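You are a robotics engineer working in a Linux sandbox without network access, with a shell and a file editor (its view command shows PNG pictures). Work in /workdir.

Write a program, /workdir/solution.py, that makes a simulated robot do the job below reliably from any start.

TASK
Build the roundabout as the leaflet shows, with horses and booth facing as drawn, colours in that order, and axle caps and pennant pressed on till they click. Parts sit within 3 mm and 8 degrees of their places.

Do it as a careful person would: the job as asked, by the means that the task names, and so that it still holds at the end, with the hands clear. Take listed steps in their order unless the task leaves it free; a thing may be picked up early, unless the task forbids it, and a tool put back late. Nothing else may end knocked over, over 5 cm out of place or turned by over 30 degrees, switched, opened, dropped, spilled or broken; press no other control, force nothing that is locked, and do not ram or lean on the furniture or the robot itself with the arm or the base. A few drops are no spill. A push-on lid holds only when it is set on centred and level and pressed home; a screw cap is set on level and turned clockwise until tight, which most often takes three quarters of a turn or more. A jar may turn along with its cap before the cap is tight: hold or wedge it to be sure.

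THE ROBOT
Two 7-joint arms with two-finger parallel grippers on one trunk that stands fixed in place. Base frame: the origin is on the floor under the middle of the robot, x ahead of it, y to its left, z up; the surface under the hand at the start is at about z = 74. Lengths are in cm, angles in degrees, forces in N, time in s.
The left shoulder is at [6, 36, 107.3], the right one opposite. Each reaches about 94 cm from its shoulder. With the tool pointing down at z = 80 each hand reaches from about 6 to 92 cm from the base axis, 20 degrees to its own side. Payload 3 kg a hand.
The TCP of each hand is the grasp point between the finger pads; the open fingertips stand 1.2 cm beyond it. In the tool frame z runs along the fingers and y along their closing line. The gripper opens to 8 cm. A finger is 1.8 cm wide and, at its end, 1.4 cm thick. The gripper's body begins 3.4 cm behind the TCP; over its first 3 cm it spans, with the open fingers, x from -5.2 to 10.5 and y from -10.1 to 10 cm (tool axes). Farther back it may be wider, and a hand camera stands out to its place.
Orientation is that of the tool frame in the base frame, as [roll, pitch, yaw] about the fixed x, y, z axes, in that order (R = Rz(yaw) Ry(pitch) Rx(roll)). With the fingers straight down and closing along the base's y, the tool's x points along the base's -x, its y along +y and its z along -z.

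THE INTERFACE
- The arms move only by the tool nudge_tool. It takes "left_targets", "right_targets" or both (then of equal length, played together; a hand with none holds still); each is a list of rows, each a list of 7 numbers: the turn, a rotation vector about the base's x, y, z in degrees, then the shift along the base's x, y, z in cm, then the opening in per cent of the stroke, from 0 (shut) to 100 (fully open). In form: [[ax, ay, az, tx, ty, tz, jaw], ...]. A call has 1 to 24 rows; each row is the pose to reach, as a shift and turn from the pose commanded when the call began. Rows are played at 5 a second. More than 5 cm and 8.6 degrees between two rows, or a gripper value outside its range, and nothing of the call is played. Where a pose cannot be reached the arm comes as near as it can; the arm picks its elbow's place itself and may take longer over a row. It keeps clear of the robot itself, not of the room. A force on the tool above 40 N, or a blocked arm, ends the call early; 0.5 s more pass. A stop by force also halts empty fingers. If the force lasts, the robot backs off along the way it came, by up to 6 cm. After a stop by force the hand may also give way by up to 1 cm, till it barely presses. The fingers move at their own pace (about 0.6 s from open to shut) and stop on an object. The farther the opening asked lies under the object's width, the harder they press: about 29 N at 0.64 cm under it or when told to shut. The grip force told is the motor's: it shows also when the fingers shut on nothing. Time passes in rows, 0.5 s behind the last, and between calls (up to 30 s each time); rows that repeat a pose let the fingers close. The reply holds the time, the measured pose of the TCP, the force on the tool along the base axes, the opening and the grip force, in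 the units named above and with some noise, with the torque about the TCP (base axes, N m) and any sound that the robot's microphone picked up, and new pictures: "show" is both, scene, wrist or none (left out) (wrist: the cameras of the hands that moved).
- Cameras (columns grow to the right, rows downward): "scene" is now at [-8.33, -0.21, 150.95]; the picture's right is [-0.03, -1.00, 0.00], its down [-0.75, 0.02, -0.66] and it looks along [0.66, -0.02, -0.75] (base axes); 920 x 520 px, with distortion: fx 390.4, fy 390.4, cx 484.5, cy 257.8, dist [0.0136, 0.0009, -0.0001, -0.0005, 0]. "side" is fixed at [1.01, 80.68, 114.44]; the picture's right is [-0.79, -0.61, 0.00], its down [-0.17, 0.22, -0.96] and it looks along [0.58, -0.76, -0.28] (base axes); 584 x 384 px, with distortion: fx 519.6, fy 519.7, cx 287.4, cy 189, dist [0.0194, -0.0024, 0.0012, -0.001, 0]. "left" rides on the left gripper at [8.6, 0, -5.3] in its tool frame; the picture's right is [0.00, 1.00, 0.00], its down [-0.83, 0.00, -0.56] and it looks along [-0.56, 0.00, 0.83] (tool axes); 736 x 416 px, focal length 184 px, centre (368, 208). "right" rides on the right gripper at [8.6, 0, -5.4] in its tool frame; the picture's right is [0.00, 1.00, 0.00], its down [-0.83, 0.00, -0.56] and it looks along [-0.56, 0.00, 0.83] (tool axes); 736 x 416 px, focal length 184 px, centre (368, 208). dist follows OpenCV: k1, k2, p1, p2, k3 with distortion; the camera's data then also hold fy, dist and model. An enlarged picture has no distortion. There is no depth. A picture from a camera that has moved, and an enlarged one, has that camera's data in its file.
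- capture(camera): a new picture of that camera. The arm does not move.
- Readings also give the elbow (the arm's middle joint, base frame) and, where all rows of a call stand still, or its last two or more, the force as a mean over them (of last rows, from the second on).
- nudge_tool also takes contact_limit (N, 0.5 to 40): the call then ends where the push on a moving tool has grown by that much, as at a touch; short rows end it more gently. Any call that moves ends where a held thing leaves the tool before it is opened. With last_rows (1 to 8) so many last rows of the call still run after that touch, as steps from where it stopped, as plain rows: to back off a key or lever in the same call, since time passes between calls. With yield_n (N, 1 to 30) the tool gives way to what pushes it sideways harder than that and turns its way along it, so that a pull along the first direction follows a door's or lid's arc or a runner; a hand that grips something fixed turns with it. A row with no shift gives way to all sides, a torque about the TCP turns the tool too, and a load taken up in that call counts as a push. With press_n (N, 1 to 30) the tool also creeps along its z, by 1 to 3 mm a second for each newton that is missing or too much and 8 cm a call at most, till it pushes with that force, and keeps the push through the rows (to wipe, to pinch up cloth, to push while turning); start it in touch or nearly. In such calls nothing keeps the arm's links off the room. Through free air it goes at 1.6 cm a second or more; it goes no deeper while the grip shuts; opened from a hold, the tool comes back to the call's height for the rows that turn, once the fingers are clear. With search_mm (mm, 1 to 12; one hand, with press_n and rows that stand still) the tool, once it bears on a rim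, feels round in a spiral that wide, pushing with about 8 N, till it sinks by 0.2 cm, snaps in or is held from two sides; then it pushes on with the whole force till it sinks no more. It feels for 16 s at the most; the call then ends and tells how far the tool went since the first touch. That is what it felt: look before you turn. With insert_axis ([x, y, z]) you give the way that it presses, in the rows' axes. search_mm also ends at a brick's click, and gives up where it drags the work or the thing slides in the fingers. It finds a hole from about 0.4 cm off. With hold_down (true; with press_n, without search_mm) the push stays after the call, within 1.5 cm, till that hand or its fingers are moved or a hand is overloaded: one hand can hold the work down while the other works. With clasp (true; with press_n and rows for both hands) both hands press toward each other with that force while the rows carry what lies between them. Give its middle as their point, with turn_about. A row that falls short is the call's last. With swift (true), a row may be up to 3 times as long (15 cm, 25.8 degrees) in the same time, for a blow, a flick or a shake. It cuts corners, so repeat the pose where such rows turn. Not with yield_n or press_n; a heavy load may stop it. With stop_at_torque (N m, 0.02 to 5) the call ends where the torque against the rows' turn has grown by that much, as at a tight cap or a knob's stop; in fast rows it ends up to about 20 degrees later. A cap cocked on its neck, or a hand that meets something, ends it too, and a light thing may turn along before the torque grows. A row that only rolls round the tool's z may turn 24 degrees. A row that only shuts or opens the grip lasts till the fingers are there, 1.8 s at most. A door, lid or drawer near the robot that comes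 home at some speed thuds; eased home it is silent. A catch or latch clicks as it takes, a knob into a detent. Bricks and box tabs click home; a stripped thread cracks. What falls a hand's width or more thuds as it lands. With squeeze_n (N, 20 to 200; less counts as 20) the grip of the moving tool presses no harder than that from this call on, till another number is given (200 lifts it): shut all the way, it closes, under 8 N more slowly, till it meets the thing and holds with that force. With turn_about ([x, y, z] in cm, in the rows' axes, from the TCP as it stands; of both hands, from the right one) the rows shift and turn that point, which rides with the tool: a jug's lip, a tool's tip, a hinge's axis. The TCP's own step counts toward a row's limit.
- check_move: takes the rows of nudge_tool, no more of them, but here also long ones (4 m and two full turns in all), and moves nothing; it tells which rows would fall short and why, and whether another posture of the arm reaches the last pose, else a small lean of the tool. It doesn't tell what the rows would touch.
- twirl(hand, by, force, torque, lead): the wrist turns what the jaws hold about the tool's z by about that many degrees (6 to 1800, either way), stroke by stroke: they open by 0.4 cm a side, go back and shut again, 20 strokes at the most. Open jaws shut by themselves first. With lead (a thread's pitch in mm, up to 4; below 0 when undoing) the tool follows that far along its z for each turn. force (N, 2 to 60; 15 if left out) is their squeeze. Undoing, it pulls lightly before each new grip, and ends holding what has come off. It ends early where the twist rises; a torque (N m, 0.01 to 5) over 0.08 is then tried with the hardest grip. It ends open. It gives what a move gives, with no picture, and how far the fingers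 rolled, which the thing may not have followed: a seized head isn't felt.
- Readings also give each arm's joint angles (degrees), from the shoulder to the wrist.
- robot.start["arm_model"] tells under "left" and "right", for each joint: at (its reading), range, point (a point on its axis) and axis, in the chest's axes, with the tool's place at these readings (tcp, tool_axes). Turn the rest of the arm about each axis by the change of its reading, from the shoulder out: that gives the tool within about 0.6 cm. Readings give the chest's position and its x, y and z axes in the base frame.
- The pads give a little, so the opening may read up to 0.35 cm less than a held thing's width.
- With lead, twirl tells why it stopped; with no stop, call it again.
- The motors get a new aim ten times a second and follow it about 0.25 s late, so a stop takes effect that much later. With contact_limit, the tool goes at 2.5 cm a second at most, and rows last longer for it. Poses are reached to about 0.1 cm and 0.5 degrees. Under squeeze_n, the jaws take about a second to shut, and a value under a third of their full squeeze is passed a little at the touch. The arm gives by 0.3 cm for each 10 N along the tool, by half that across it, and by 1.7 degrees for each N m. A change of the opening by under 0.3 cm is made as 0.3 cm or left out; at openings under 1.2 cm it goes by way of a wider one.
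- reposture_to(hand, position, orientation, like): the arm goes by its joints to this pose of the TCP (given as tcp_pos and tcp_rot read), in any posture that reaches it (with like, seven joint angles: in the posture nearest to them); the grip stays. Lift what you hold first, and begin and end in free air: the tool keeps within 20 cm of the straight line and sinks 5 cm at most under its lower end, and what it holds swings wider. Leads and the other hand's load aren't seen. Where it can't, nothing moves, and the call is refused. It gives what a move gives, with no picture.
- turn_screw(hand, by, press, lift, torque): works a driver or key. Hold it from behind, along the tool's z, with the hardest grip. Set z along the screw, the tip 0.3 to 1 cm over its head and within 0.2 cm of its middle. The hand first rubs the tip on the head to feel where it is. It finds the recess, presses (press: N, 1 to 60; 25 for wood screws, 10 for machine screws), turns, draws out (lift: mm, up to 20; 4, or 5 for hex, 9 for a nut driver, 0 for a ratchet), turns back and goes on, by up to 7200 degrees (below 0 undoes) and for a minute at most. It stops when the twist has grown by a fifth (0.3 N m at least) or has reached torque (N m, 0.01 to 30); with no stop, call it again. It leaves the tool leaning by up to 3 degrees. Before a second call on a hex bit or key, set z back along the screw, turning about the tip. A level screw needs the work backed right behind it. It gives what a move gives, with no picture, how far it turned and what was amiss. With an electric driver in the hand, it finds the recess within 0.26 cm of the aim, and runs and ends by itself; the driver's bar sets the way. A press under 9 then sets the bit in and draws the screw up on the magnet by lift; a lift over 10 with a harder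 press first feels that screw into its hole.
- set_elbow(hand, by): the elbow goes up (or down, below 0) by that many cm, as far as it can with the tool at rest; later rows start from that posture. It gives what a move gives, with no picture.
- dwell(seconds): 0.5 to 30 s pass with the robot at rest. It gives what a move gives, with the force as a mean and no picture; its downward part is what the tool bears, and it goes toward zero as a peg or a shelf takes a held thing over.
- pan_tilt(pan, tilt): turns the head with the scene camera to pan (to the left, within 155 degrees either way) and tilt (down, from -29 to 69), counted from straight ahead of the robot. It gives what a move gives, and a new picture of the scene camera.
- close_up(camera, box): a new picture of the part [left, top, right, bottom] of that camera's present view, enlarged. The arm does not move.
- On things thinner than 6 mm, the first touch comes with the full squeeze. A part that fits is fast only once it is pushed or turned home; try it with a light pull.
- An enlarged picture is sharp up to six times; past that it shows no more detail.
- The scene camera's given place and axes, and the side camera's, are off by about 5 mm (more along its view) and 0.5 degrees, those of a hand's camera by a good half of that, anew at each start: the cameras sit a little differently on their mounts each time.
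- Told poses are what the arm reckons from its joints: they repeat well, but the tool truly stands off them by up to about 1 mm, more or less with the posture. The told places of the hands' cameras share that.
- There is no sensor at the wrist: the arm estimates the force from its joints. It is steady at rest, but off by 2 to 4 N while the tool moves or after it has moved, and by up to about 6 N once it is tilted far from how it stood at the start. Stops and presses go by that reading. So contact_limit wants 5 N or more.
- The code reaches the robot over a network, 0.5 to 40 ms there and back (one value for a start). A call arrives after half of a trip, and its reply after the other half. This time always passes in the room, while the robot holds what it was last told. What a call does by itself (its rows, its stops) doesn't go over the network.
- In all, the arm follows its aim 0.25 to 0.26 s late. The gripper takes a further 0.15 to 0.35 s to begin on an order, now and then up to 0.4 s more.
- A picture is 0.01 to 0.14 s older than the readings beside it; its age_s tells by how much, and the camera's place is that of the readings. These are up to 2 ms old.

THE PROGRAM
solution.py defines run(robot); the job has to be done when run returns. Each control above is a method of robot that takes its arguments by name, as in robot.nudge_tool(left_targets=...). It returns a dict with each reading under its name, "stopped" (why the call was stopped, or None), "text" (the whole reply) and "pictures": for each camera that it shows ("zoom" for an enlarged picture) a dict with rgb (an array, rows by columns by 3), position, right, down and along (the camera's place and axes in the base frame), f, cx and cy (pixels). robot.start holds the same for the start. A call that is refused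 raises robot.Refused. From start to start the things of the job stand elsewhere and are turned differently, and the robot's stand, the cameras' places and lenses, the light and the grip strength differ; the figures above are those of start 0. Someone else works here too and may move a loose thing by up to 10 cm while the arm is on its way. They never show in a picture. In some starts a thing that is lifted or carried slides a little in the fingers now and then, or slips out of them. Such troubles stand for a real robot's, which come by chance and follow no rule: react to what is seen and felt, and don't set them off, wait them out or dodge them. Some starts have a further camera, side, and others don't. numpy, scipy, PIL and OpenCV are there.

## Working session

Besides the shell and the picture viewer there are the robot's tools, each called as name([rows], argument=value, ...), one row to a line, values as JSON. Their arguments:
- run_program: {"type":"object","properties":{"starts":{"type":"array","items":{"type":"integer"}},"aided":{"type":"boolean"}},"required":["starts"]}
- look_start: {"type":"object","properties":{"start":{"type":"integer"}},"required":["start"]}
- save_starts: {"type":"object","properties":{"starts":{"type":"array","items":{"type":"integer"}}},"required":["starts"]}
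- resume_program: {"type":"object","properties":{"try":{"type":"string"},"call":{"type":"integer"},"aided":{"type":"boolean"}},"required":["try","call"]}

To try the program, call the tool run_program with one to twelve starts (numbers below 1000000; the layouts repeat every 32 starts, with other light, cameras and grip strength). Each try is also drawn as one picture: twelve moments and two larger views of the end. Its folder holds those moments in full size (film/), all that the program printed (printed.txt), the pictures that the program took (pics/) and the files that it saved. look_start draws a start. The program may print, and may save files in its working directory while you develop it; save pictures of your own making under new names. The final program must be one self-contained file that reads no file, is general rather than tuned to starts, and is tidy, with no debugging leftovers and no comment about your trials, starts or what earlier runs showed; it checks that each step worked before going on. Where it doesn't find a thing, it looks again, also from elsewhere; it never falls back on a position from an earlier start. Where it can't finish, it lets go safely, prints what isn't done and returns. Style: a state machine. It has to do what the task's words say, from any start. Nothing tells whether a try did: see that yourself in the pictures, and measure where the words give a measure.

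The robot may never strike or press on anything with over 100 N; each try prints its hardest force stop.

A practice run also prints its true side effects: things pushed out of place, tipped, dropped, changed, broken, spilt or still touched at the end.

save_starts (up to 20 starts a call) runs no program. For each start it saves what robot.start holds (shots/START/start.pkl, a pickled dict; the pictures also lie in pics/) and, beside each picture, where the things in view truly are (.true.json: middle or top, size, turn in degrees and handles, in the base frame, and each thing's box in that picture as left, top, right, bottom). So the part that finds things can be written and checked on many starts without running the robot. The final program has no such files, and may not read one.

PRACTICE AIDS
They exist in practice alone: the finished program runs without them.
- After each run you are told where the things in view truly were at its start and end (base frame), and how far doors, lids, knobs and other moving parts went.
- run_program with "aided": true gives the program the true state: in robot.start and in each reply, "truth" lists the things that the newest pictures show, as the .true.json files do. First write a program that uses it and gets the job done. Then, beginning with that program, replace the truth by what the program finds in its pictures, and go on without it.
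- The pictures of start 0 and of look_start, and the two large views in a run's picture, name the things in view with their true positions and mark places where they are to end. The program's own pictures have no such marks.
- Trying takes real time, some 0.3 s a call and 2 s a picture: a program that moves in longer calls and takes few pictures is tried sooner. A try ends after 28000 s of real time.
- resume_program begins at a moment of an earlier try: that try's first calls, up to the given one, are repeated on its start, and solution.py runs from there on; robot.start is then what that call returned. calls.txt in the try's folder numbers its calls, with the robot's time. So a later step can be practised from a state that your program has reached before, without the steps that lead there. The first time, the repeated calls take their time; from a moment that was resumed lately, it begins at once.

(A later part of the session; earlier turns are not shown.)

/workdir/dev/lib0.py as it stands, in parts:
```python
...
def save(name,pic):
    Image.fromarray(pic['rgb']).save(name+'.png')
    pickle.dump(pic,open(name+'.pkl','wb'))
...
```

View /workdir/dev/s1.png

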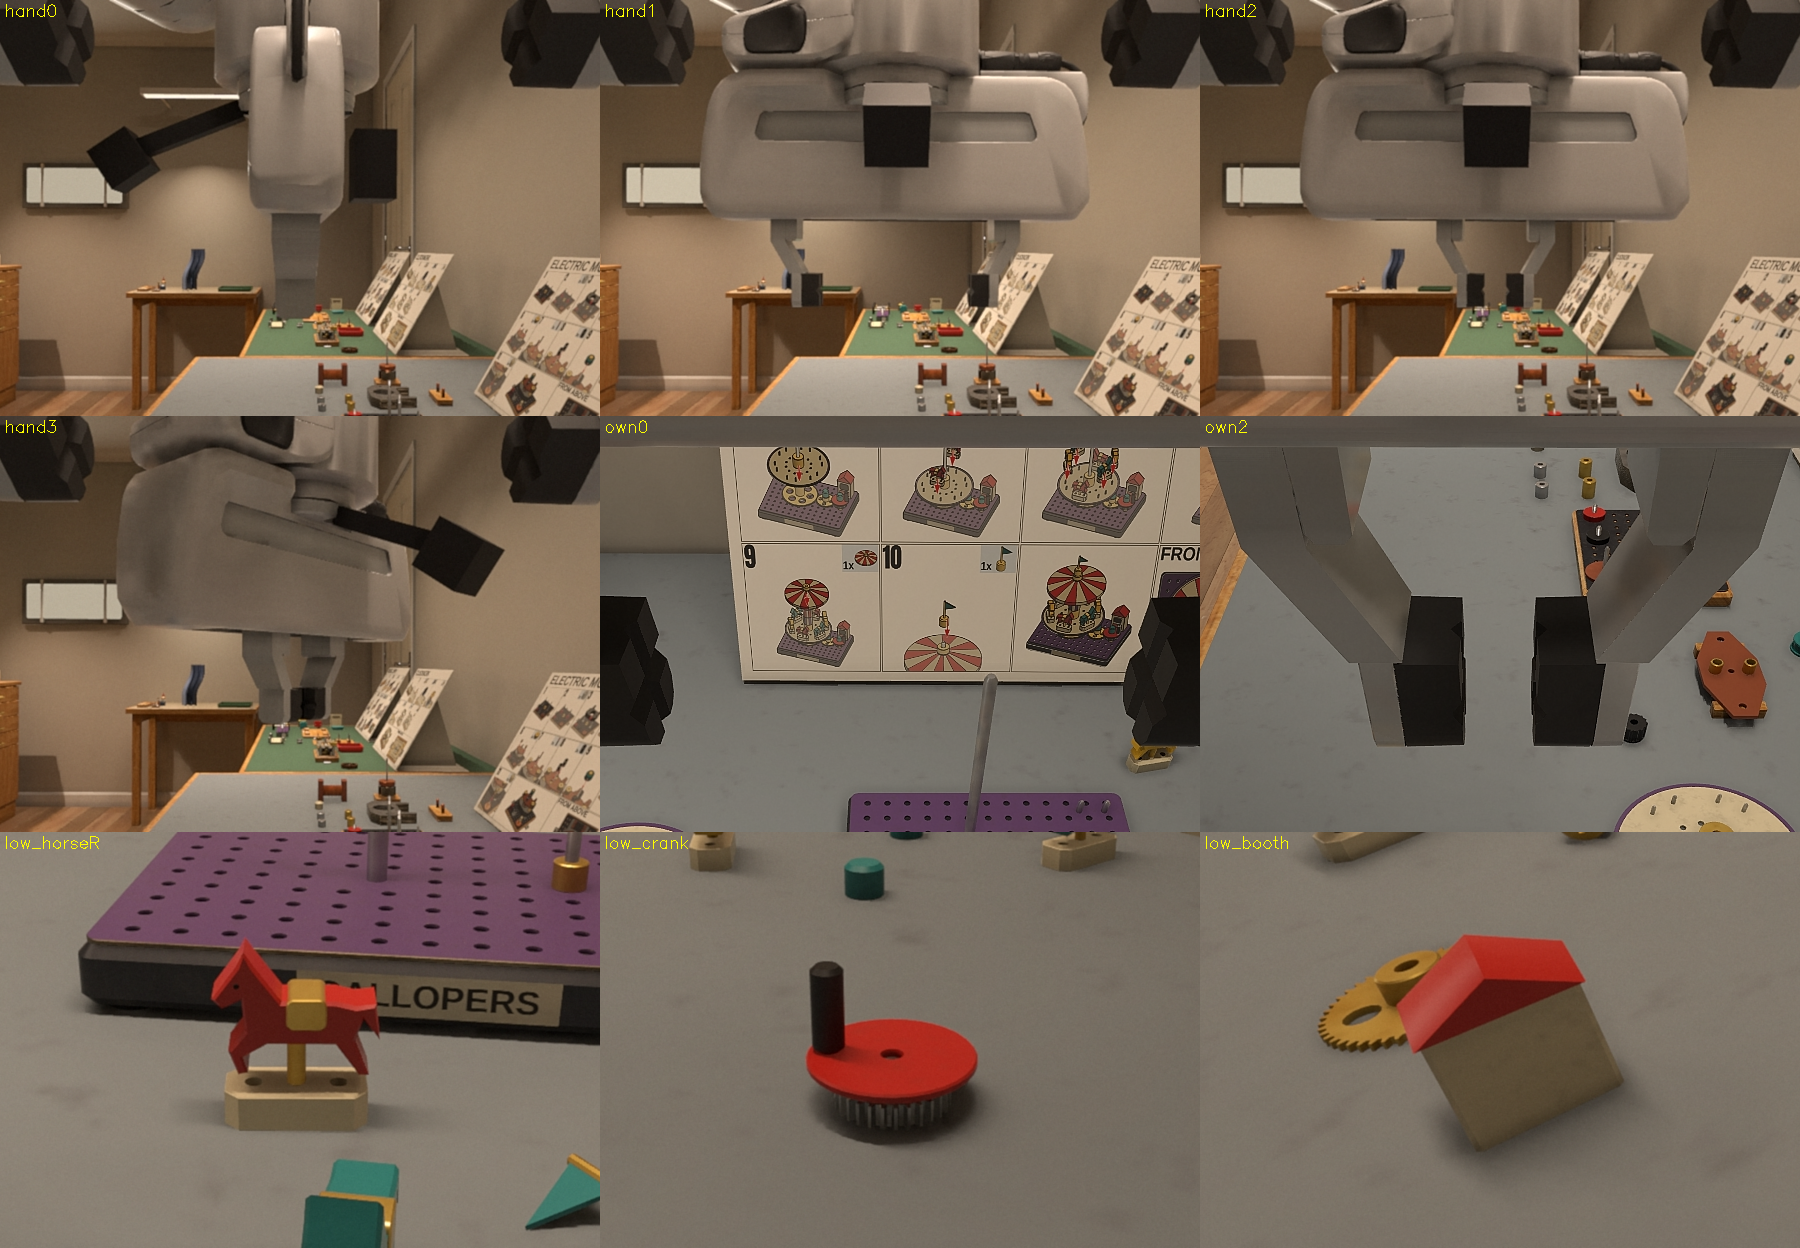

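```bash
cd /workdir; cat > dev/kin0.py <<'E'
import pickle,numpy as np
from scipy.spatial.transform import Rotation as Rot
d=pickle.load(open('shots/0/start.pkl','rb'))
def fk(side,q):
    m=d['arm_model'][side]; R=np.eye(3); t=np.zeros(3); pts=[]
    for p,a,dq in zip(np.array(m['point']),np.array(m['axis']),np.radians(np.array(q)-m['at'])):
        pts.append(R@p+t)
        Ri=Rot.from_rotvec(a/np.linalg.norm(a)*dq).as_matrix()
        t=t+R@(p-Ri@p); R=R@Ri
    pts.append(R@m['tcp']+t)
    return np.array(pts)+d['chest position'],R@np.array(m['tool_axes']).T
if __name__=='__main__':
    np.set_printoptions(precision=1,suppress=True)
    print(fk('right',[36.9,-17.4,-35.5,169.9,-39.4,-3.3,13.7]))
    print(fk('right',[11.7,-5.3,-29.9,151.0,-121.6,-20.6,82.3]))
    print(fk('right',[18.4, 22.1, 18.5, 96.0, -35.3, 42.6, 56.4]))
    for s in range(6):
        e=pickle.load(open(f'shots/{s}/start.pkl','rb'))
        for side in('left','right'):
            p=e['pictures'][side]; R=Rot.from_euler('xyz',e[side+'_tcp_rot'],degrees=True).as_matrix()
            np.set_printoptions(precision=3)
            print(s,side,R.T@(p['position']-e[side+'_tcp_pos']),R.T@p['along'],R.T@p['right'])
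E
python3 dev/kin0.py; grep -n -A16 "forearm on" runs/008_start0/printed.txt | grep -E "right_tcp|right_elbow" | head -6; cat runs/008_start0/calls.txt | sed -n 24,40p
```

```text
(array([[  6. , -36. , 107.3],
       [  6. , -36. , 107.3],
       [ -1.5, -41.7, 137.5],
       [  6.5, -41.7, 139.5],
       [ 29.6, -35.1, 108.4],
       [ 29.6, -35.1, 108.4],
       [ 40. , -27.6, 103.3],
       [ 44.5, -25.5,  94.5]]), array([[-0.8, -0.4,  0.4],
       [-0.4,  0.9,  0.2],
       [-0.5, -0. , -0.9]]))
(array([[  6. , -36. , 107.3],
       [  6. , -36. , 107.3],
       [  3.2, -36.6, 138.8],
       [ 11. , -39.2, 139.4],
       [ 38.1, -46.7, 112. ],
       [ 38.1, -46.7, 112. ],
       [ 40. , -36.2, 103.3],
       [ 44.6, -34.1,  94.6]]), array([[-0.8, -0.4,  0.5],
       [-0.4,  0.9,  0.2],
       [-0.5, -0. , -0.9]]))
(array([[  6. , -36. , 107.3],
       [  6. , -36. , 107.3],
       [ 17.3, -32.2, 136.6],
       [ 23.3, -27.5, 133.6],
       [ 53.5,  -4.4, 123.6],
       [ 53.5,  -4.4, 123.6],
       [ 63.1,   2.9, 116.7],
       [ 68. ,   2.9, 108.1]]), array([[-0.9,  0. ,  0.5],
       [ 0. ,  1. , -0. ],
       [-0.5,  0. , -0.9]]))
0 left [ 8.44 -0.03 -5.35] [-0.563  0.001  0.826] [ 0.001  1.    -0.   ]
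0 right [ 8.63  -0.025 -5.39 ] [-0.563 -0.     0.826] [0. 1. 0.]
1 left [ 8.68  -0.105 -5.44 ] [-0.562 -0.     0.827] [-0.001  1.    -0.001]
1 right [ 8.629 -0.04  -5.395] [-0.563  0.001  0.827] [-0.     1.    -0.001]
2 left [ 8.74 -0.07 -5.43] [-0.563  0.001  0.826] [ 0.     1.    -0.001]
2 right [ 8.61 -0.   -5.35] [-0.563  0.001  0.826] [ 0.     1.    -0.001]
3 left [ 8.65 -0.18 -5.41] [-0.562 -0.001  0.827] [-0.001  1.     0.001]
3 right [ 8.62   0.005 -5.39 ] [-0.562 -0.002  0.827] [-0.001  1.     0.001]
4 left [ 8.73  0.09 -5.43] [-0.561 -0.002  0.827] [-0.001  1.     0.001]
4 right [ 8.6  -0.01 -5.34] [-0.562 -0.001  0.827] [-0.001  1.     0.001]
5 left [ 8.78  0.04 -5.4 ] [-0.564  0.     0.826] [-0.  1. -0.]
5 right [ 8.61 -0.01 -5.36] [-0.564  0.     0.826] [ 0.  1. -0.]
101-right_tcp_pos: [44.48, -25.5, 94.57]
102-right_tcp_rot: [-179.5, 29.5, -153.4]
108-right_elbow: [6.4, -41.72, 139.49]
126-right_tcp_pos: [44.51, -34.15, 94.65]
127-right_tcp_rot: [-179.6, 29.9, -154.2]
151-right_tcp_pos: [44.55, -34.05, 94.6]
24 35.0 s nudge_tool
25 36.1 s nudge_tool
26 38.4 s nudge_tool
27 40.1 s nudge_tool
28 40.1 s close_up
29 41.6 s nudge_tool
30 45.1 s nudge_tool
31 47.2 s nudge_tool
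32 47.2 s close_up
33 49.0 s nudge_tool
34 49.9 s nudge_tool
35 50.9 s nudge_tool
36 50.9 s close_up
37 52.0 s nudge_tool
38 54.7 s nudge_tool
39 55.4 s nudge_tool
40 55.4 s close_up
```

View /workdir/runs/008_start0/film.png

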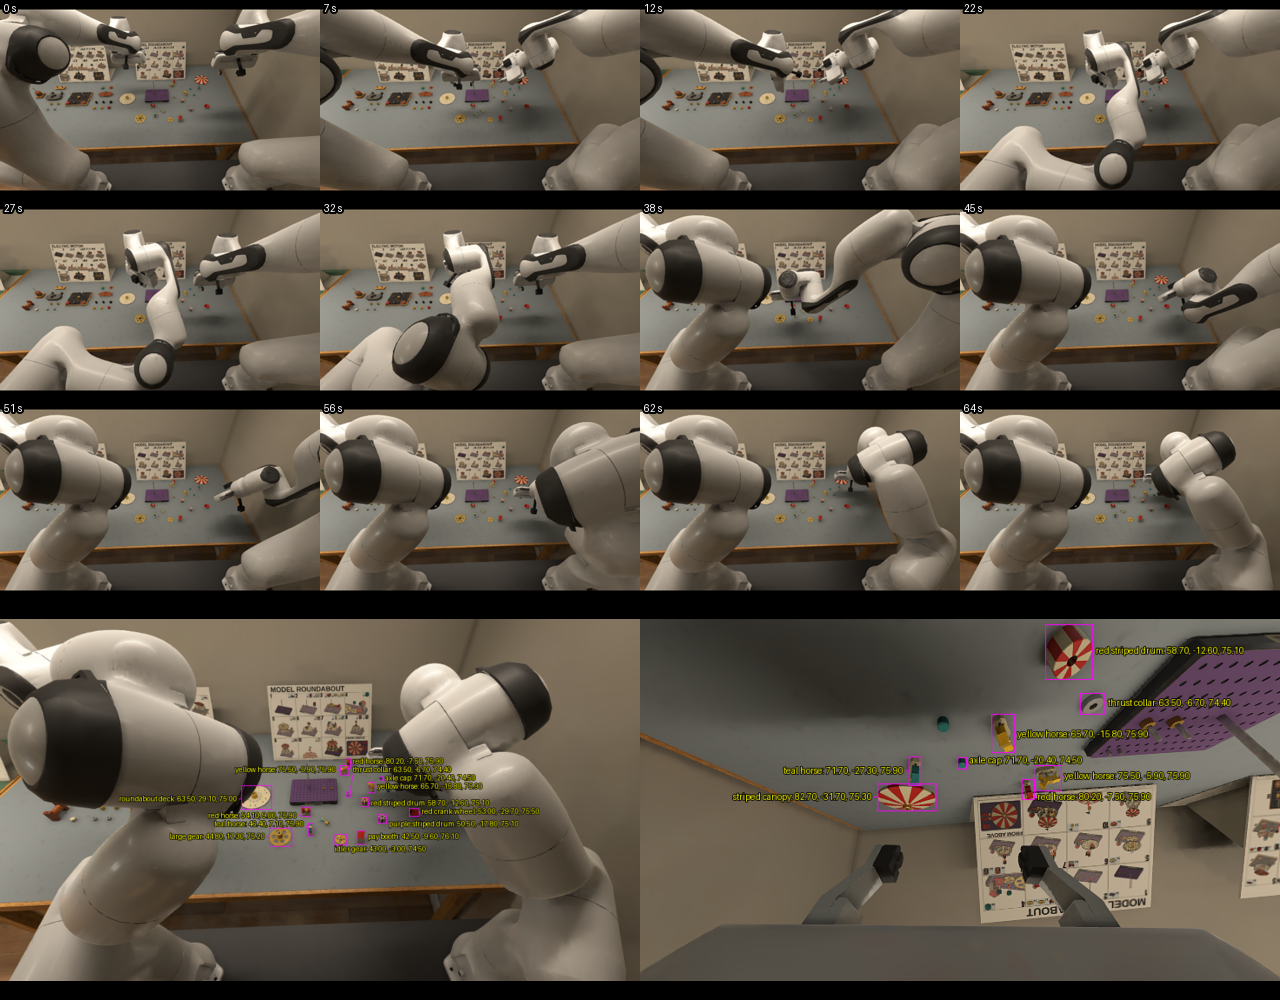

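```bash
mkdir -p /workdir/dev/src; cd /workdir/dev; cat > src/a_geometry.py <<'E'
import functools
import itertools
from dataclasses import dataclass, field

import cv2
import numpy as np
from scipy.spatial.transform import Rotation

X, Y, Z = np.eye(3)


# ---------------------------------------------------------------------------------------------
# Poses (4 x 4 matrices; cm and degrees)
# ---------------------------------------------------------------------------------------------

def pose(rotation, position):
    matrix = np.eye(4)
    matrix[:3, :3], matrix[:3, 3] = rotation, position
    return matrix


def shift(x=0.0, y=0.0, z=0.0):
    return pose(np.eye(3), (x, y, z))


def turn(axis, degrees=1.0):
    return pose(cv2.Rodrigues(np.radians(np.asarray(axis, float) * degrees))[0], (0, 0, 0))


def inverse(matrix):
    return pose(matrix[:3, :3].T, -matrix[:3, :3].T @ matrix[:3, 3])


def carry(matrix, points):
    return np.asarray(points) @ matrix[:3, :3].T + matrix[:3, 3]


def nudged(matrix, step):
    """The pose shifted by step[:3] and turned about its own origin by step[3:], in outer axes."""
    return pose(turn(step[3:])[:3, :3] @ matrix[:3, :3], matrix[:3, 3] + step[:3])


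def difference(start, end):
    """The step that nudges the one pose into the other."""
    spin = Rotation.from_matrix(end[:3, :3] @ start[:3, :3].T).as_rotvec(degrees=True)
    return np.concatenate([end[:3, 3] - start[:3, 3], spin])


def length(vector):
    return np.linalg.norm(vector, axis=-1)


def unit(vector):
    return vector / np.maximum(length(vector), 1e-12)[..., None]


def heading(vector):
    return np.degrees(np.arctan2(vector[1], vector[0]))


def wrapped(degrees, period=360.0):
    return (degrees + period / 2) % period - period / 2


def tilt(matrix):
    """The angle between a pose's z axis and the vertical."""
    return np.degrees(np.arccos(np.clip(matrix[2, 2], -1, 1)))


# ---------------------------------------------------------------------------------------------
# Meshes
# ---------------------------------------------------------------------------------------------

RED, TEAL, YELLOW, BRASS, CREAM, PURPLE, STEEL, BLACK, TABLE = range(9)


def lathe(profile, colours, at=(0.0, 0.0), sides=32):
    """A solid turned from a closed (radius, height) profile that runs outward along its foot.

    There is one colour for all, or one for each stretch of the profile; a tuple gives stripes."""
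    angles = np.arange(sides) * 2 * np.pi / sides
    vertices = [(at[0] + max(r, 1e-3) * np.cos(a), at[1] + max(r, 1e-3) * np.sin(a), z)
                for r, z in profile for a in angles]
    faces = []
    for low in range(len(profile)):
        high = (low + 1) % len(profile)
        colour = colours[low] if isinstance(colours, list) else colours
        stripes = colour if isinstance(colour, tuple) else (colour,)
        for side in range(sides):
            following = (side + 1) % sides
            corners = [low * sides + side, low * sides + following,
                       high * sides + following, high * sides + side]
            faces.append((corners, stripes[side * len(stripes) // sides]))
    return np.array(vertices), faces


def prism(outline, low, high, colour, frame=np.eye(4)):
    """A solid drawn out along the frame's z from an anticlockwise outline."""
    count = len(outline)
    vertices = carry(frame, [(x, y, z) for z in (low, high) for x, y in outline])
    faces = [(list(range(count))[::-1], colour), (list(range(count, 2 * count)), colour)]
    faces += [([i, (i + 1) % count, count + (i + 1) % count, count + i], colour)
              for i in range(count)]
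    return vertices, faces


def rectangle(half_x, half_y, corner=0.0, steps=1, at=(0.0, 0.0)):
    """An outline with square, cut (one step) or rounded corners."""
    angles = np.linspace(0, np.pi / 2, steps + 1) if corner else [0.0]
    return [(at[0] + sx * (half_x - corner) + corner * np.cos(a + quarter * np.pi / 2),
             at[1] + sy * (half_y - corner) + corner * np.sin(a + quarter * np.pi / 2))
            for quarter, (sx, sy) in enumerate(((1, 1), (-1, 1), (-1, -1), (1, -1)))
            for a in angles]


def circle(radius, at=(0.0, 0.0), sides=12):
    return [(at[0] + radius * np.cos(a), at[1] + radius * np.sin(a))
            for a in np.arange(sides) * 2 * np.pi / sides]


def patch(outline, height, colour, frame=np.eye(4)):
    """A flat mark, such as the mouth of a hole, that faces along the frame's z."""
    return (carry(frame, [(x, y, height + 0.002) for x, y in outline]),
            [(list(range(len(outline))), colour)])


def triangulate(points, normal):
    """Index triples that fill a flat polygon, by clipping its ears."""
    left, triangles = list(range(len(points))), []
    while len(left) > 4 or (len(left) == 4 and len(points) > 4):
        for k in range(len(left)):
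            ear = [left[k - 1], left[k], left[(k + 1) % len(left)]]
            corners = points[ear]
            inward = np.cross(normal, np.roll(corners, -1, axis=0) - corners)
            others = points[[i for i in left if i not in ear]]
            inside = (((others[:, None] - corners) * inward).sum(-1) > 0).all(1)
            if (corners[2] - corners[0]) @ inward[0] > 0 and not inside.any():
                break
        triangles.append(ear)
        left.pop(k)
    return triangles + [[left[0], left[i], left[i + 1]] for i in range(1, len(left) - 1)]


class Mesh:
    """Coloured triangles, and the edges between them that can show in a picture."""

    def __init__(self, *solids):
        triangles, colours, edges = [], [], []
        for vertices, faces in solids:
            sides = {}
            for corners, colour in faces:
                points = vertices[corners]
                normal = unit(np.cross(points, np.roll(points, -1, axis=0)).sum(0))
                for triple in triangulate(points, normal):
                    triangles.append(points[triple])
                    colours.append(colour)
                for pair in zip(corners, corners[1:] + corners[:1]):
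                    sides.setdefault(tuple(sorted(pair)), []).append((normal, colour))
            for (a, b), meeting in sides.items():
                (first, colour), (second, other) = meeting[0], meeting[-1]
                sharp = len(meeting) == 1 or colour != other or first @ second < 0.8
                edges.append(np.concatenate([vertices[a], vertices[b], first, second, [sharp]]))
        triangles, edges = np.array(triangles), np.array(edges)
        areas = length(np.cross(triangles[:, 1] - triangles[:, 0], triangles[:, 2] - triangles[:, 0]))
        self.triangles, self.colours = triangles[areas > 1e-3], np.array(colours)[areas > 1e-3]
        self.starts, self.ends = edges[:, 0:3], edges[:, 3:6]
        self.normals, self.sharp = (edges[:, 6:9], edges[:, 9:12]), edges[:, 12] > 0
        self.vertices = np.unique(self.triangles.reshape(-1, 3).round(3), axis=0)
        self.middle = (self.vertices.min(0) + self.vertices.max(0)) / 2
        self.radius = length(self.vertices - self.middle).max()


def cast(triangles, rays):
    """Along each ray from the origin: how many ray lengths to the first triangle, and which."""
    a, b, c = triangles.transpose(1, 0, 2)
    normals = np.cross(b - a, c - a)
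    offsets = (normals * a).sum(1)
    facing = np.flatnonzero(offsets < 0)
    depth, which = np.full(len(rays), np.inf), np.full(len(rays), -1)
    a, b, c = a[facing], b[facing], c[facing]
    single = rays.astype(np.float32)
    inside = np.ones((len(rays), len(facing)), bool)
    for first, second in ((a, b), (b, c), (c, a)):
        inside &= single @ np.cross(first, second).astype(np.float32).T <= 0
    ray, face = np.nonzero(inside)
    face = facing[face]
    reach = offsets[face] / np.minimum((normals[face] * rays[ray]).sum(1), -1e-12)
    order = np.argsort(-reach)
    depth[ray[order]], which[ray[order]] = reach[order], face[order]
    return depth, which
E
cat > src/c_fit.py <<'E'


# ---------------------------------------------------------------------------------------------
# Pictures, and fitting meshes to their edges
# ---------------------------------------------------------------------------------------------

def told_camera(picture):
    axes = np.column_stack([picture["right"], picture["down"], picture["along"]])
    return pose(Rotation.from_matrix(axes).as_matrix(), picture["position"])


class View:
    """A picture with the pose of its camera, and of the hand that bears the camera."""

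    def __init__(self, picture, camera, tool=None):
        self.rgb, self.camera, self.tool = picture["rgb"], camera, tool
        self.focal, self.centre = picture["f"], np.array([picture["cx"], picture["cy"]]) - 0.5
        self.size = np.array(self.rgb.shape[1::-1])
        self.shades = np.log(cv2.GaussianBlur(self.rgb.astype(np.float32), (0, 0), 0.8) + 16)
        self.screens = []

    def pixels(self, local):
        return self.centre + self.focal * local[..., :2] / np.maximum(local[..., 2:], 1e-3)

    def project(self, points):
        return self.pixels(carry(inverse(self.camera), points))

    def rays(self, pixels):
        flat = (np.asarray(pixels, float) - self.centre) / self.focal
        return np.concatenate([flat, np.ones_like(flat[..., :1])], axis=-1)

    def on_level(self, pixels, height):
        """Where the rays through these pixels meet a level plane."""
        rays = self.rays(pixels) @ self.camera[:3, :3].T
        return self.camera[:3, 3] + rays * (height - self.camera[2, 3]) / rays[..., 2:]

    def shows(self, pixels, margin=0.0):
        return ((pixels >= margin) & (pixels <= self.size - 1 - margin)).all(-1)

    def screen(self, mesh, where):
        """Notes a thing that hides what lies behind it."""
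        self.screens.append(carry(inverse(self.camera) @ where, mesh.triangles))


def sample(image, pixels):
    pixels = pixels.astype(np.float32)
    return cv2.remap(image, pixels[..., 0], pixels[..., 1], cv2.INTER_LINEAR,
                     borderMode=cv2.BORDER_REPLICATE)


@dataclass
class Contour:
    """Points on the visible edges of a mesh, and where the picture has an edge next to each."""
    edge: np.ndarray
    fraction: np.ndarray
    points: np.ndarray
    pixels: np.ndarray
    across: np.ndarray
    weight: np.ndarray
    offset: np.ndarray = None
    strength: np.ndarray = None


def contour(mesh, local, view, spacing=6.0):
    """The visible edges of a mesh whose pose is given in the camera's frame."""
    eye = inverse(local)[:3, 3]
    first, second = (((eye - mesh.starts) * normals).sum(1) > 0 for normals in mesh.normals)
    edges = np.flatnonzero((first != second) | (mesh.sharp & first))
    spans = view.pixels(carry(local, mesh.ends[edges])) - view.pixels(carry(local, mesh.starts[edges]))
    shares = np.minimum(length(spans) / spacing, 80)
    counts = np.where(shares > 0.15, np.ceil(shares), 0).astype(int)
    index = np.repeat(np.arange(len(edges)), counts)
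    fraction = (np.arange(len(index)) - (np.cumsum(counts) - counts)[index] + 0.5) / counts[index]
    edge = edges[index]
    points = mesh.starts[edge] + (mesh.ends[edge] - mesh.starts[edge]) * fraction[:, None]
    rays = carry(local, points)
    pixels = view.pixels(rays)
    seen = np.flatnonzero(view.shows(pixels, 3) & (rays[:, 2] > 1))
    depth, _ = cast(np.concatenate([carry(local, mesh.triangles), *view.screens]), rays[seen])
    seen = seen[(1 - depth) * length(rays[seen]) < 0.04]
    across = unit(spans[index] @ np.array([[0.0, 1.0], [-1.0, 0.0]]))
    weight = shares[index] / counts[index]
    return Contour(edge[seen], fraction[seen], points[seen], pixels[seen], across[seen], weight[seen])


def find_edges(line, view, reach):
    """Looks across the contour, so many pixels either way, for the nearest clear edge."""
    if not len(line.points):
        line.offset = line.strength = np.zeros(0)
        return line
    steps = np.arange(-np.ceil(reach) - 3, np.ceil(reach) + 4)
    along = line.across @ np.array([[0.0, 1.0], [-1.0, 0.0]])
    track = line.pixels[:, None] + line.across[:, None] * steps[:, None]
    profile = sum(sample(view.shades, track + side * along[:, None]) for side in (-1.5, 0, 1.5)) / 3
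    slope = length(profile[:, 2:] - profile[:, :-2]) / 2
    before, here, after = slope[:, :-2], slope[:, 1:-1], slope[:, 2:]
    steps = steps[2:-2]
    clear = here / (here + EDGE_SLOPE)
    merit = clear * (here >= before) * (here >= after) * np.exp(-0.5 * (steps / reach) ** 2)
    rows, best = np.arange(len(merit)), merit.argmax(1)
    before, here, after = before[rows, best], here[rows, best], after[rows, best]
    line.offset = steps[best] + np.clip((after - before) / (2 * (2 * here - before - after) + 1e-9), -1, 1)
    line.strength = np.clip((here / EDGE_SLOPE - 0.25) * 2, 0, 1) * (merit[rows, best] > 0)
    return line


EDGE_SLOPE = 0.04


def align(tracks, spread, reaches, start=None, spacing=6.0):
    """Finds the parameters that lay meshes on the edges of their pictures.

    A track is (mesh, view, place), where place(parameters) is the mesh's pose in the view's
    camera frame. The parameters are expected within their spread of zero."""
    spread = np.asarray(spread, float)
    values = np.zeros(len(spread)) if start is None else np.array(start, float)
    free = np.flatnonzero(spread > 0)
    for reach in reaches:
        lines = [find_edges(contour(mesh, place(values), view, spacing), view, reach)
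                 for mesh, view, place in tracks]

        def misses(trial):
            return np.concatenate([
                ((view.pixels(carry(place(trial), line.points)) - line.pixels) * line.across).sum(1)
                - line.offset for (_, view, place), line in zip(tracks, lines)])

        miss = misses(values)
        probes = np.diag(spread * 1e-3)[free]
        slopes = np.column_stack([(misses(values + probe) - miss) * 1e3 for probe in probes])
        trust = np.concatenate([line.weight * line.strength for line in lines]) * EDGE_TRUST
        step = np.zeros(len(free))
        for scale in np.geomspace(reach, max(reach / 4, 0.7), 6):
            weight = trust / (1 + ((miss + slopes @ step) / scale) ** 2) ** 2
            step = np.linalg.solve((slopes.T * weight) @ slopes + np.eye(len(free)),
                                   -(slopes.T * weight) @ miss - values[free] / spread[free])
        values[free] += step * spread[free]
    return values


EDGE_TRUST = 0.1


def support(mesh, where, view, spacing=5.0):
    """The share of a mesh's visible edges that the picture bears out."""
    line = find_edges(contour(mesh, inverse(view.camera) @ where, view, spacing), view, 2.0)
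    close = np.exp(-0.5 * (line.offset / 1.3) ** 2)
    return (line.weight * line.strength * close).sum() / (line.weight.sum() + 3)


def refine(mesh, guess, views, spread, error, spacing=6.0):
    """Fits a pose that is off by some error (cm), within a spread of three shifts and turns."""
    scale = max(view.focal / length(guess[:3, 3] - view.camera[:3, 3]) for view in views)
    reaches = np.geomspace(np.clip(error * scale, 3, 40), 2, 5)
    tracks = [(mesh, view, lambda step, back=inverse(view.camera): back @ nudged(guess, step))
              for view in views]
    return nudged(guess, align(tracks, spread, reaches, spacing=spacing))
E
cat > dbg.py <<'E'
import pickle,glob,os,sys,time,json
from PIL import Image
np.set_printoptions(precision=3,suppress=True,linewidth=170)
def overlay(view,items,scale=1,gain=1.5,flip=True,crop=None):
    im=np.clip(view.rgb.astype(np.float32)*gain,0,255).astype(np.uint8)
    im=cv2.resize(im,None,fx=scale,fy=scale,interpolation=cv2.INTER_CUBIC)
    for mesh,T in items:
        l=contour(mesh,inverse(view.camera)@T,view,4/scale)
        for p in (l.pixels+.5)*scale-.5:
            x,y=int(round(p[0])),int(round(p[1]))
            im[y:y+1,x:x+1]=(0,255,0)
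    if crop is not None:
        im=im[:,max(0,im.shape[1]//2-crop*scale//2):im.shape[1]//2+crop*scale//2]
    return np.ascontiguousarray(im[::-1,::-1] if flip else im)
def sheet(ims,cols,path):
    H=max(i.shape[0] for i in ims);W=max(i.shape[1] for i in ims)
    ims=[np.pad(i,((0,H-i.shape[0]),(0,W-i.shape[1]),(0,0))) for i in ims]
    while len(ims)%cols: ims.append(ims[0]*0)
    Image.fromarray(np.vstack([np.hstack(ims[i:i+cols]) for i in range(0,len(ims),cols)])).save(path)
def label(im,t):
    cv2.putText(im,t,(4,14),0,.45,(255,255,0),1); return im
E
cat > env.py <<'E'
import glob as _g
for _f in sorted(_g.glob('/workdir/dev/src/[a-x]_*.py'))+['/workdir/dev/dbg.py']:
    exec(compile(open(_f).read(),_f,'exec'))
E
cat > t1.py <<'E'
from env import *
R='../runs/007_start0/'
ims=[]
for n in ('base0','base1','base2','base4'):
    p=pickle.load(open(R+n+'.pkl','rb')); v=View(p,told_camera(p))
    g=np.stack(np.meshgrid(np.arange(16,-4,-.025),np.arange(72.5,57.5,-.025)),-1)
    P=np.dstack([g[...,1],g[...,0],np.full(g.shape[:2],75.6)])
    ims.append(np.clip(sample(v.rgb,v.project(P))*1.6,0,255).astype(np.uint8))
sheet(ims,2,'s1.png')
E
python3 t1.py
```

```text
(no output)
```

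View /workdir/dev/s1.png

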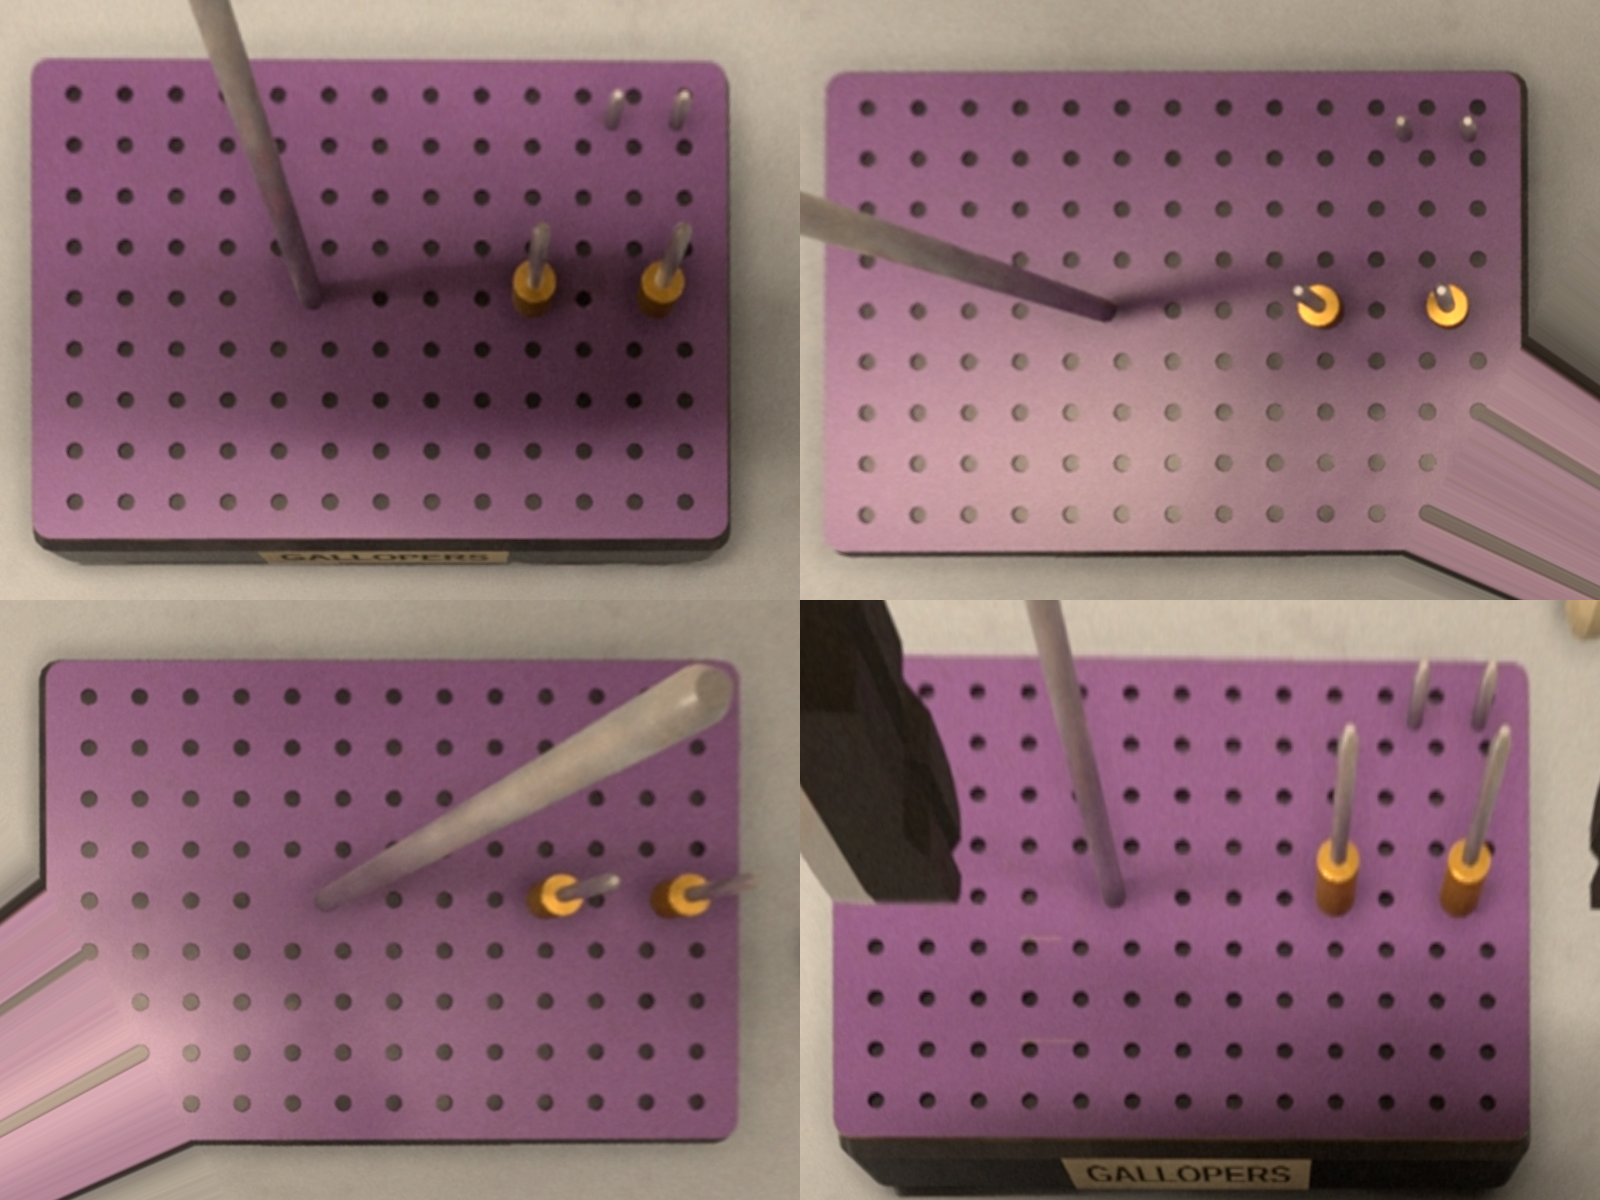

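```bash
cd /workdir/dev; cat > dims.py <<'E'
from env import *
def load(path,corr=np.eye(4)):
    p=pickle.load(open(path,'rb')); v=View(p,told_camera(p)@corr); v.pic=p; return v
def fitdims(build,dims,tracks,spread,reaches,dspread=0.1,x0=None,fixed=(),spacing=5):
    """tracks: (view, place(x))"""
    names=[k for k in dims if k not in fixed]; d=dict(dims); d0=dict(dims)
    spread=np.asarray(spread,float); x=np.zeros(len(spread)) if x0 is None else np.array(x0,float); free=np.flatnonzero(spread>0)
    for reach in reaches:
        m=build(**d); ms=[build(**{**d,k:d[k]+1e-3}) for k in names]
        lines=[find_edges(contour(m,pl(x),v,spacing),v,reach) for v,pl in tracks]
        def miss(m,x):
            return np.concatenate([((v.pixels(carry(pl(x),m.starts[l.edge]+(m.ends[l.edge]-m.starts[l.edge])*l.fraction[:,None]))-l.pixels)*l.across).sum(1)-l.offset for (v,pl),l in zip(tracks,lines)])
        r=miss(m,x)
        J=np.column_stack([(miss(m,x+p)-r)*1e3 for p in np.diag(spread*1e-3)[free]]+[(miss(mm,x)-r)*1e3*dspread for mm in ms])
        tr=np.concatenate([l.weight*l.strength for l in lines])*0.3
        cur=np.concatenate([x[free]/spread[free],[(d[k]-d0[k])/dspread for k in names]]); st=np.zeros(J.shape[1])
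        for sc in np.geomspace(reach,max(reach/4,.7),6):
            w=tr/(1+((r+J@st)/sc)**2)**2
            H=(J.T*w)@J+np.eye(len(st)); st=np.linalg.solve(H,-(J.T*w)@r-cur)
        x[free]+=st[:len(free)]*spread[free]
        for k,s in zip(names,st[len(free):]): d[k]+=s*dspread
    sd=np.sqrt(np.diag(np.linalg.inv(H)))[len(free):]*dspread
    print(', '.join(f'{k}={d[k]:.3f}(±{s:.3f})' for k,s in zip(names,sd)),' rms',np.sqrt((w*r*r).sum()/w.sum()).round(2))
    return d,x
E
cat > t2.py <<'E'
from dims import *
def pin(r,z0,z1,tip,rt,at): return lathe([(0,z0),(r,z0),(r,z1-tip),(rt,z1),(0,z1)],STEEL,at,16)
def build(cx,hx,hy,rc,rh,rm,hm,tm,rmt,xi,xc,rs,hs,ra,hi,hc,ta,rat,xb,yb,db,rp,hp,tp,rpt):
    S=[prism(rectangle(hx,hy,rc,4,(cx,0)),-0.1,0,PURPLE),prism(rectangle(hx+.1,hy+.1,.5,1,(cx,0)),-1.4,-.4,BLACK)]
    S+=[patch(circle(rh,(cx+1.27*i,1.27*j)),0,BLACK) for i in range(-6,7) for j in range(-4,5) if j or i not in(-2,-1,3,5,6)]
    S+=[pin(rm,0,hm,tm,rmt,(0,0))]
    for x,h in((xi,hi),(xc,hc)):
        S+=[lathe([(0,0),(rs,0),(rs,hs),(0,hs)],BRASS,(x,0),24),pin(ra,hs,h,ta,rat,(x,0))]
    S+=[pin(rp,0,hp,tp,rpt,(xb+s*db,yb)) for s in(-1,1)]
    return Mesh(*S)
dims=dict(cx=1.7,hx=8.7,hy=6,rc=.5,rh=.21,rm=.3,hm=10.6,tm=.3,rmt=.15,xi=5.5,xc=8.65,rs=.5,hs=.8,ra=.2,hi=2.7,hc=2.7,ta=.25,rat=.1,xb=8.35,yb=4.4,db=.8,rp=.16,hp=.75,tp=.25,rpt=.07)
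if __name__=='__main__':
    R='../runs/007_start0/'
    names=[f'{k}{i}' for i in range(5) for k in('base','basez','mast')]
    V=[load(R+n+'.pkl') for n in names]
    B0=shift(65.0,8.2,75.6)@turn(Z,-90)
    m=build(**dims)
    Ts=[]
    for i in range(5):
        T=refine(m,B0,[V[3*i]],[.3,.3,.3,.5,.5,1],.35);T=refine(m,T,[V[3*i]],[.3,.3,.3,.5,.5,1],.1); Ts.append(T); print(difference(B0,T),support(m,T,V[3*i]))
    # joint: x = cam corr(6), base(4), per-pose tool offsets (5x3)
    from scipy.optimize import least_squares
    def place(i,v):
        return lambda x: inverse(shift(*x[10+3*i:13+3*i])@v.camera@nudged(np.eye(4),x[:6]))@nudged(B0,np.r_[x[6:9],0,0,x[9]])
    spread=np.r_[[.3]*3,[.4]*3,1,1,.3,2,[.02]*15]
    def res(x): return np.concatenate([difference(place(i,V[3*i])(x),inverse(V[3*i].camera)@Ts[i])/np.r_[[.005]*3,[.03]*3] for i in range(5)]+[x/spread])
    x=least_squares(res,np.zeros(25)).x; print(x)
    d,x=fitdims(build,dims,[(v,place(k//3,v)) for k,v in enumerate(V)],spread,[12,10,8,6,4,3,2,2],x0=x,dspread=.2)
    print(x); pickle.dump((d,x),open('base_fit.pkl','wb'))
    m=build(**d); ims=[]
    for k in (0,3,2,5,8,13):
        v=V[k]; ims.append(overlay(v,[(m,v.camera@place(k//3,v)(x))],crop=600))
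    sheet(ims,3,'s1.png')
E
time python3 t2.py
```

```text
[ 0.05   0.01  -0.017  0.465  0.112  0.15 ] 0.8303609705968993
[-0.257  0.184  0.025  0.028  0.389  0.089] 0.9057892413255553
[ 0.01  -0.344 -0.013  0.479 -0.367  0.212] 0.8925590608708609
[ 0.069  0.031 -0.028  0.429  0.129  0.17 ] 0.8166287194347068
[ 0.057 -0.053  0.009  0.416  0.083  0.219] 0.7609273581681674
[ 0.017 -0.301 -0.207 -0.146 -0.412 -0.182 -0.263 -0.154  0.005  0.086 -0.005 -0.003  0.022  0.011  0.01  -0.027  0.015 -0.003 -0.    -0.024 -0.016  0.021  0.004  0.012
 -0.016]
cx=1.702(±0.004), hx=8.686(±0.003), hy=5.993(±0.003), rc=0.500(±0.020), rh=0.208(±0.001), rm=0.297(±0.001), hm=10.753(±0.022), tm=0.186(±0.029), rmt=0.144(±0.012), xi=5.502(±0.004), xc=8.600(±0.005), rs=0.489(±0.002), hs=0.765(±0.008), ra=0.197(±0.002), hi=2.800(±0.012), hc=2.800(±0.012), ta=0.167(±0.023), rat=0.095(±0.005), xb=8.301(±0.006), yb=4.399(±0.009), db=0.800(±0.004), rp=0.200(±0.004), hp=0.906(±0.015), tp=0.187(±0.043), rpt=0.097(±0.007)  rms 0.3
[ 0.021 -0.276 -0.18  -0.085 -0.423 -0.212 -0.273 -0.157  0.008  0.086 -0.01  -0.003  0.022  0.002  0.003 -0.015  0.004  0.001  0.02  -0.01  -0.011 -0.001  0.013  0.011
 -0.026]
real	0m21.576s
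user	0m25.829s
sys	0m0.165s
```

View /workdir/dev/s1.png

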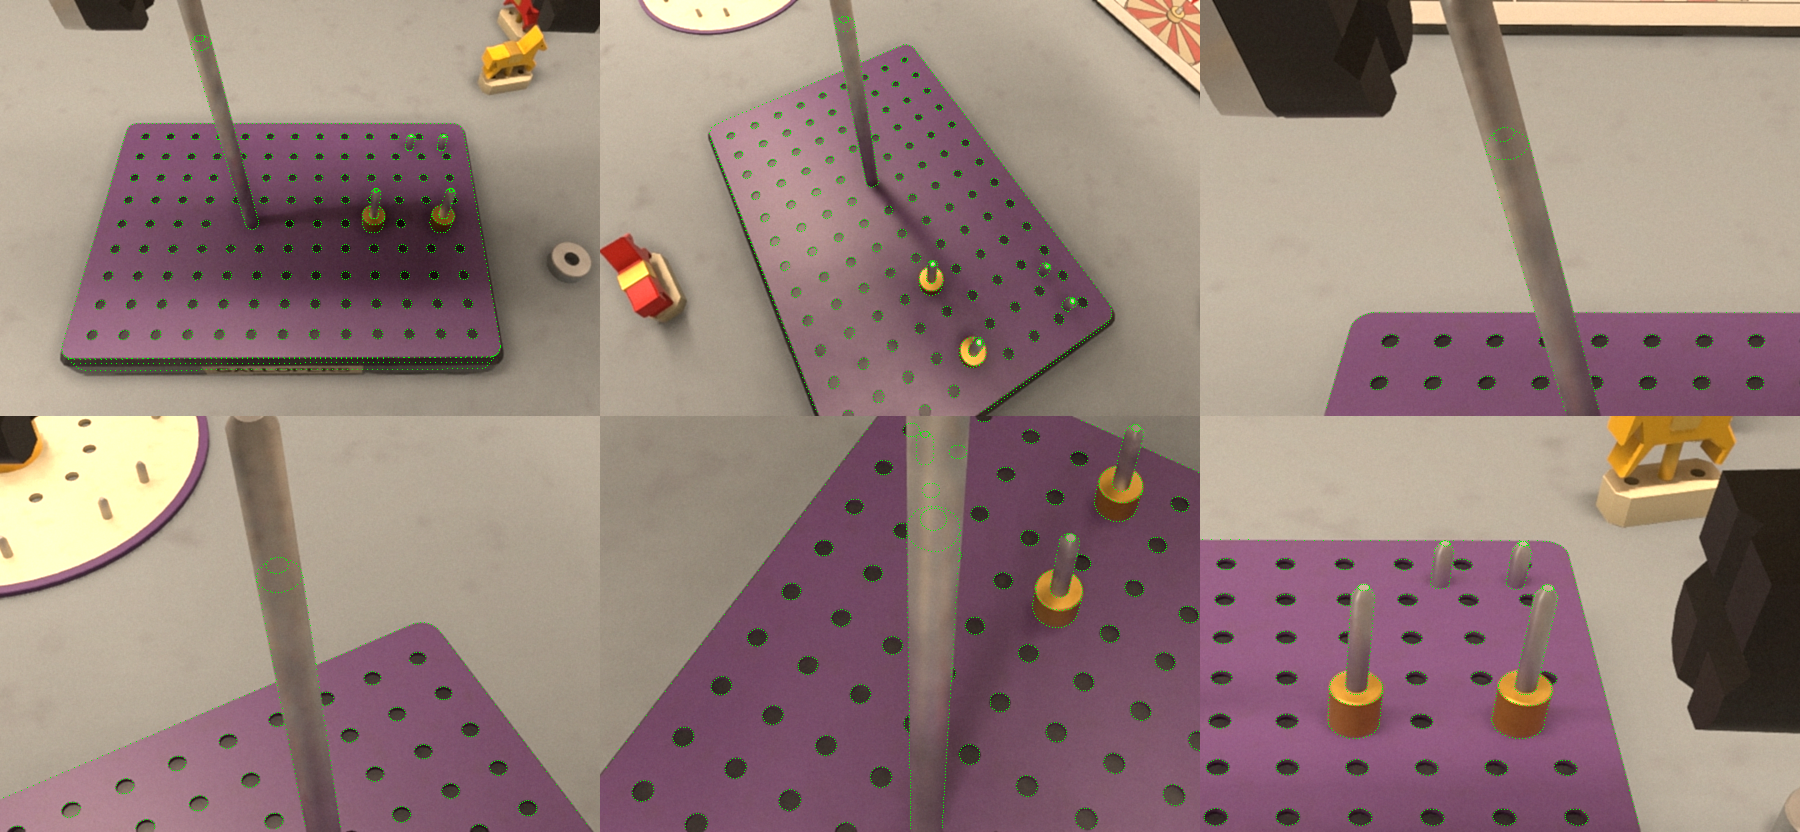

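```bash
cd /workdir/dev; cat > t3.py <<'E'
from dims import *
import t2
d,x=pickle.load(open('base_fit.pkl','rb'))
C=nudged(np.eye(4),x[:6]); B=nudged(shift(65.0,8.2,75.6)@turn(Z,-90),np.r_[x[6:9],0,0,x[9]])
pickle.dump((C,B),open('cal0.pkl','wb'))
print(B)
ims=[]
for n in ('../runs/007_start0/mast1.pkl','../runs/007_start0/base2.pkl','../runs/008_start0/low_horseR.pkl'):
    v=load(n,C); print(n,[(h,v.project(carry(B,[0,0,h])).round()) for h in (12,12.5,13)])
v=load('../runs/008_start0/own0.pkl')
for h in (12,12.5,13,13.5): print(h,np.array([735,415])-v.project(carry(B,[0,0,h])))
# rectified vertical sections, 0.01 cm per pixel, with a half-centimetre grid
def section(v,T,xr,zr,y=0,res=0.01,gain=1.6):
    g=np.stack(np.meshgrid(np.arange(xr[0],xr[1],res),np.arange(zr[1],zr[0],-res)),-1)
    P=np.dstack([g[...,0],np.full(g.shape[:2],y),g[...,1]])
    im=np.clip(sample(v.rgb,v.project(carry(T,P)))*gain,0,255).astype(np.uint8)
    st=res*50
    for a in np.arange(np.ceil(xr[0]/st)*st,xr[1],st):
        u=int(round((a-xr[0])/res)); im[::3,min(u,im.shape[1]-1)]=(0,255,255); cv2.putText(im,f'{a:g}',(u+2,10),0,.35,(0,0,255))
    for a in np.arange(np.ceil(zr[0]/st)*st,zr[1],st):
        u=int(round((zr[1]-a)/res)); im[min(u,im.shape[0]-1),::3]=(0,255,255); cv2.putText(im,f'{a:g}',(2,u-2),0,.35,(0,0,255))
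    return im
if __name__=='__main__':
    v=load('../runs/008_start0/low_horseR.pkl',C)
    T=shift(54.1,9,74)@turn(Z,98)
    ims=[section(v,T,(-2.2,2.2),(-.2,4.3),y=.5,res=.005)]
    v=load('../runs/007_start0/horseT70.pkl',C)
    T=shift(46.4,7.1,74)@turn(Z,178)
    ims.append(section(v,T,(-2.2,2.2),(-.2,4.3),y=.5,res=.005,gain=2.5))
    sheet(ims,2,'s1.png')
    e=pickle.load(open('../runs/008_start0/own0.pkl','rb')); print(e['tcp'],e['rot'])
    ims=[]
    Tt=shift(50,12,100)
    ims.append(section(load('../runs/008_start0/hand0.pkl',C),Tt,(-12,8),(-2,16),y=0,res=.02,gain=1.3))
    ims.append(section(load('../runs/008_start0/hand2.pkl',C),Tt,(-11,11),(-2,16),y=0,res=.02,gain=1.3))
    sheet(ims,2,'s2.png')
E
python3 t3.py
```

```text
[[ 0.001  1.     0.    64.727]
 [-1.     0.001  0.     8.043]
 [ 0.     0.     1.    75.608]
 [ 0.     0.     0.     1.   ]]
../runs/007_start0/mast1.pkl [(12, array([403., 342.])), (12.5, array([409., 376.])), (13, array([415., 413.]))]
../runs/007_start0/base2.pkl [(12, array([386., 324.])), (12.5, array([386., 338.])), (13, array([385., 352.]))]
../runs/008_start0/low_horseR.pkl [(12, array([272., 839.])), (12.5, array([271., 863.])), (13, array([270., 887.]))]
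12 [459.69  279.141]
12.5 [461.083 269.282]
13 [462.518 259.119]
13.5 [463.999 248.639]
[49.99 12.   99.98] [180.   0. 180.]
```

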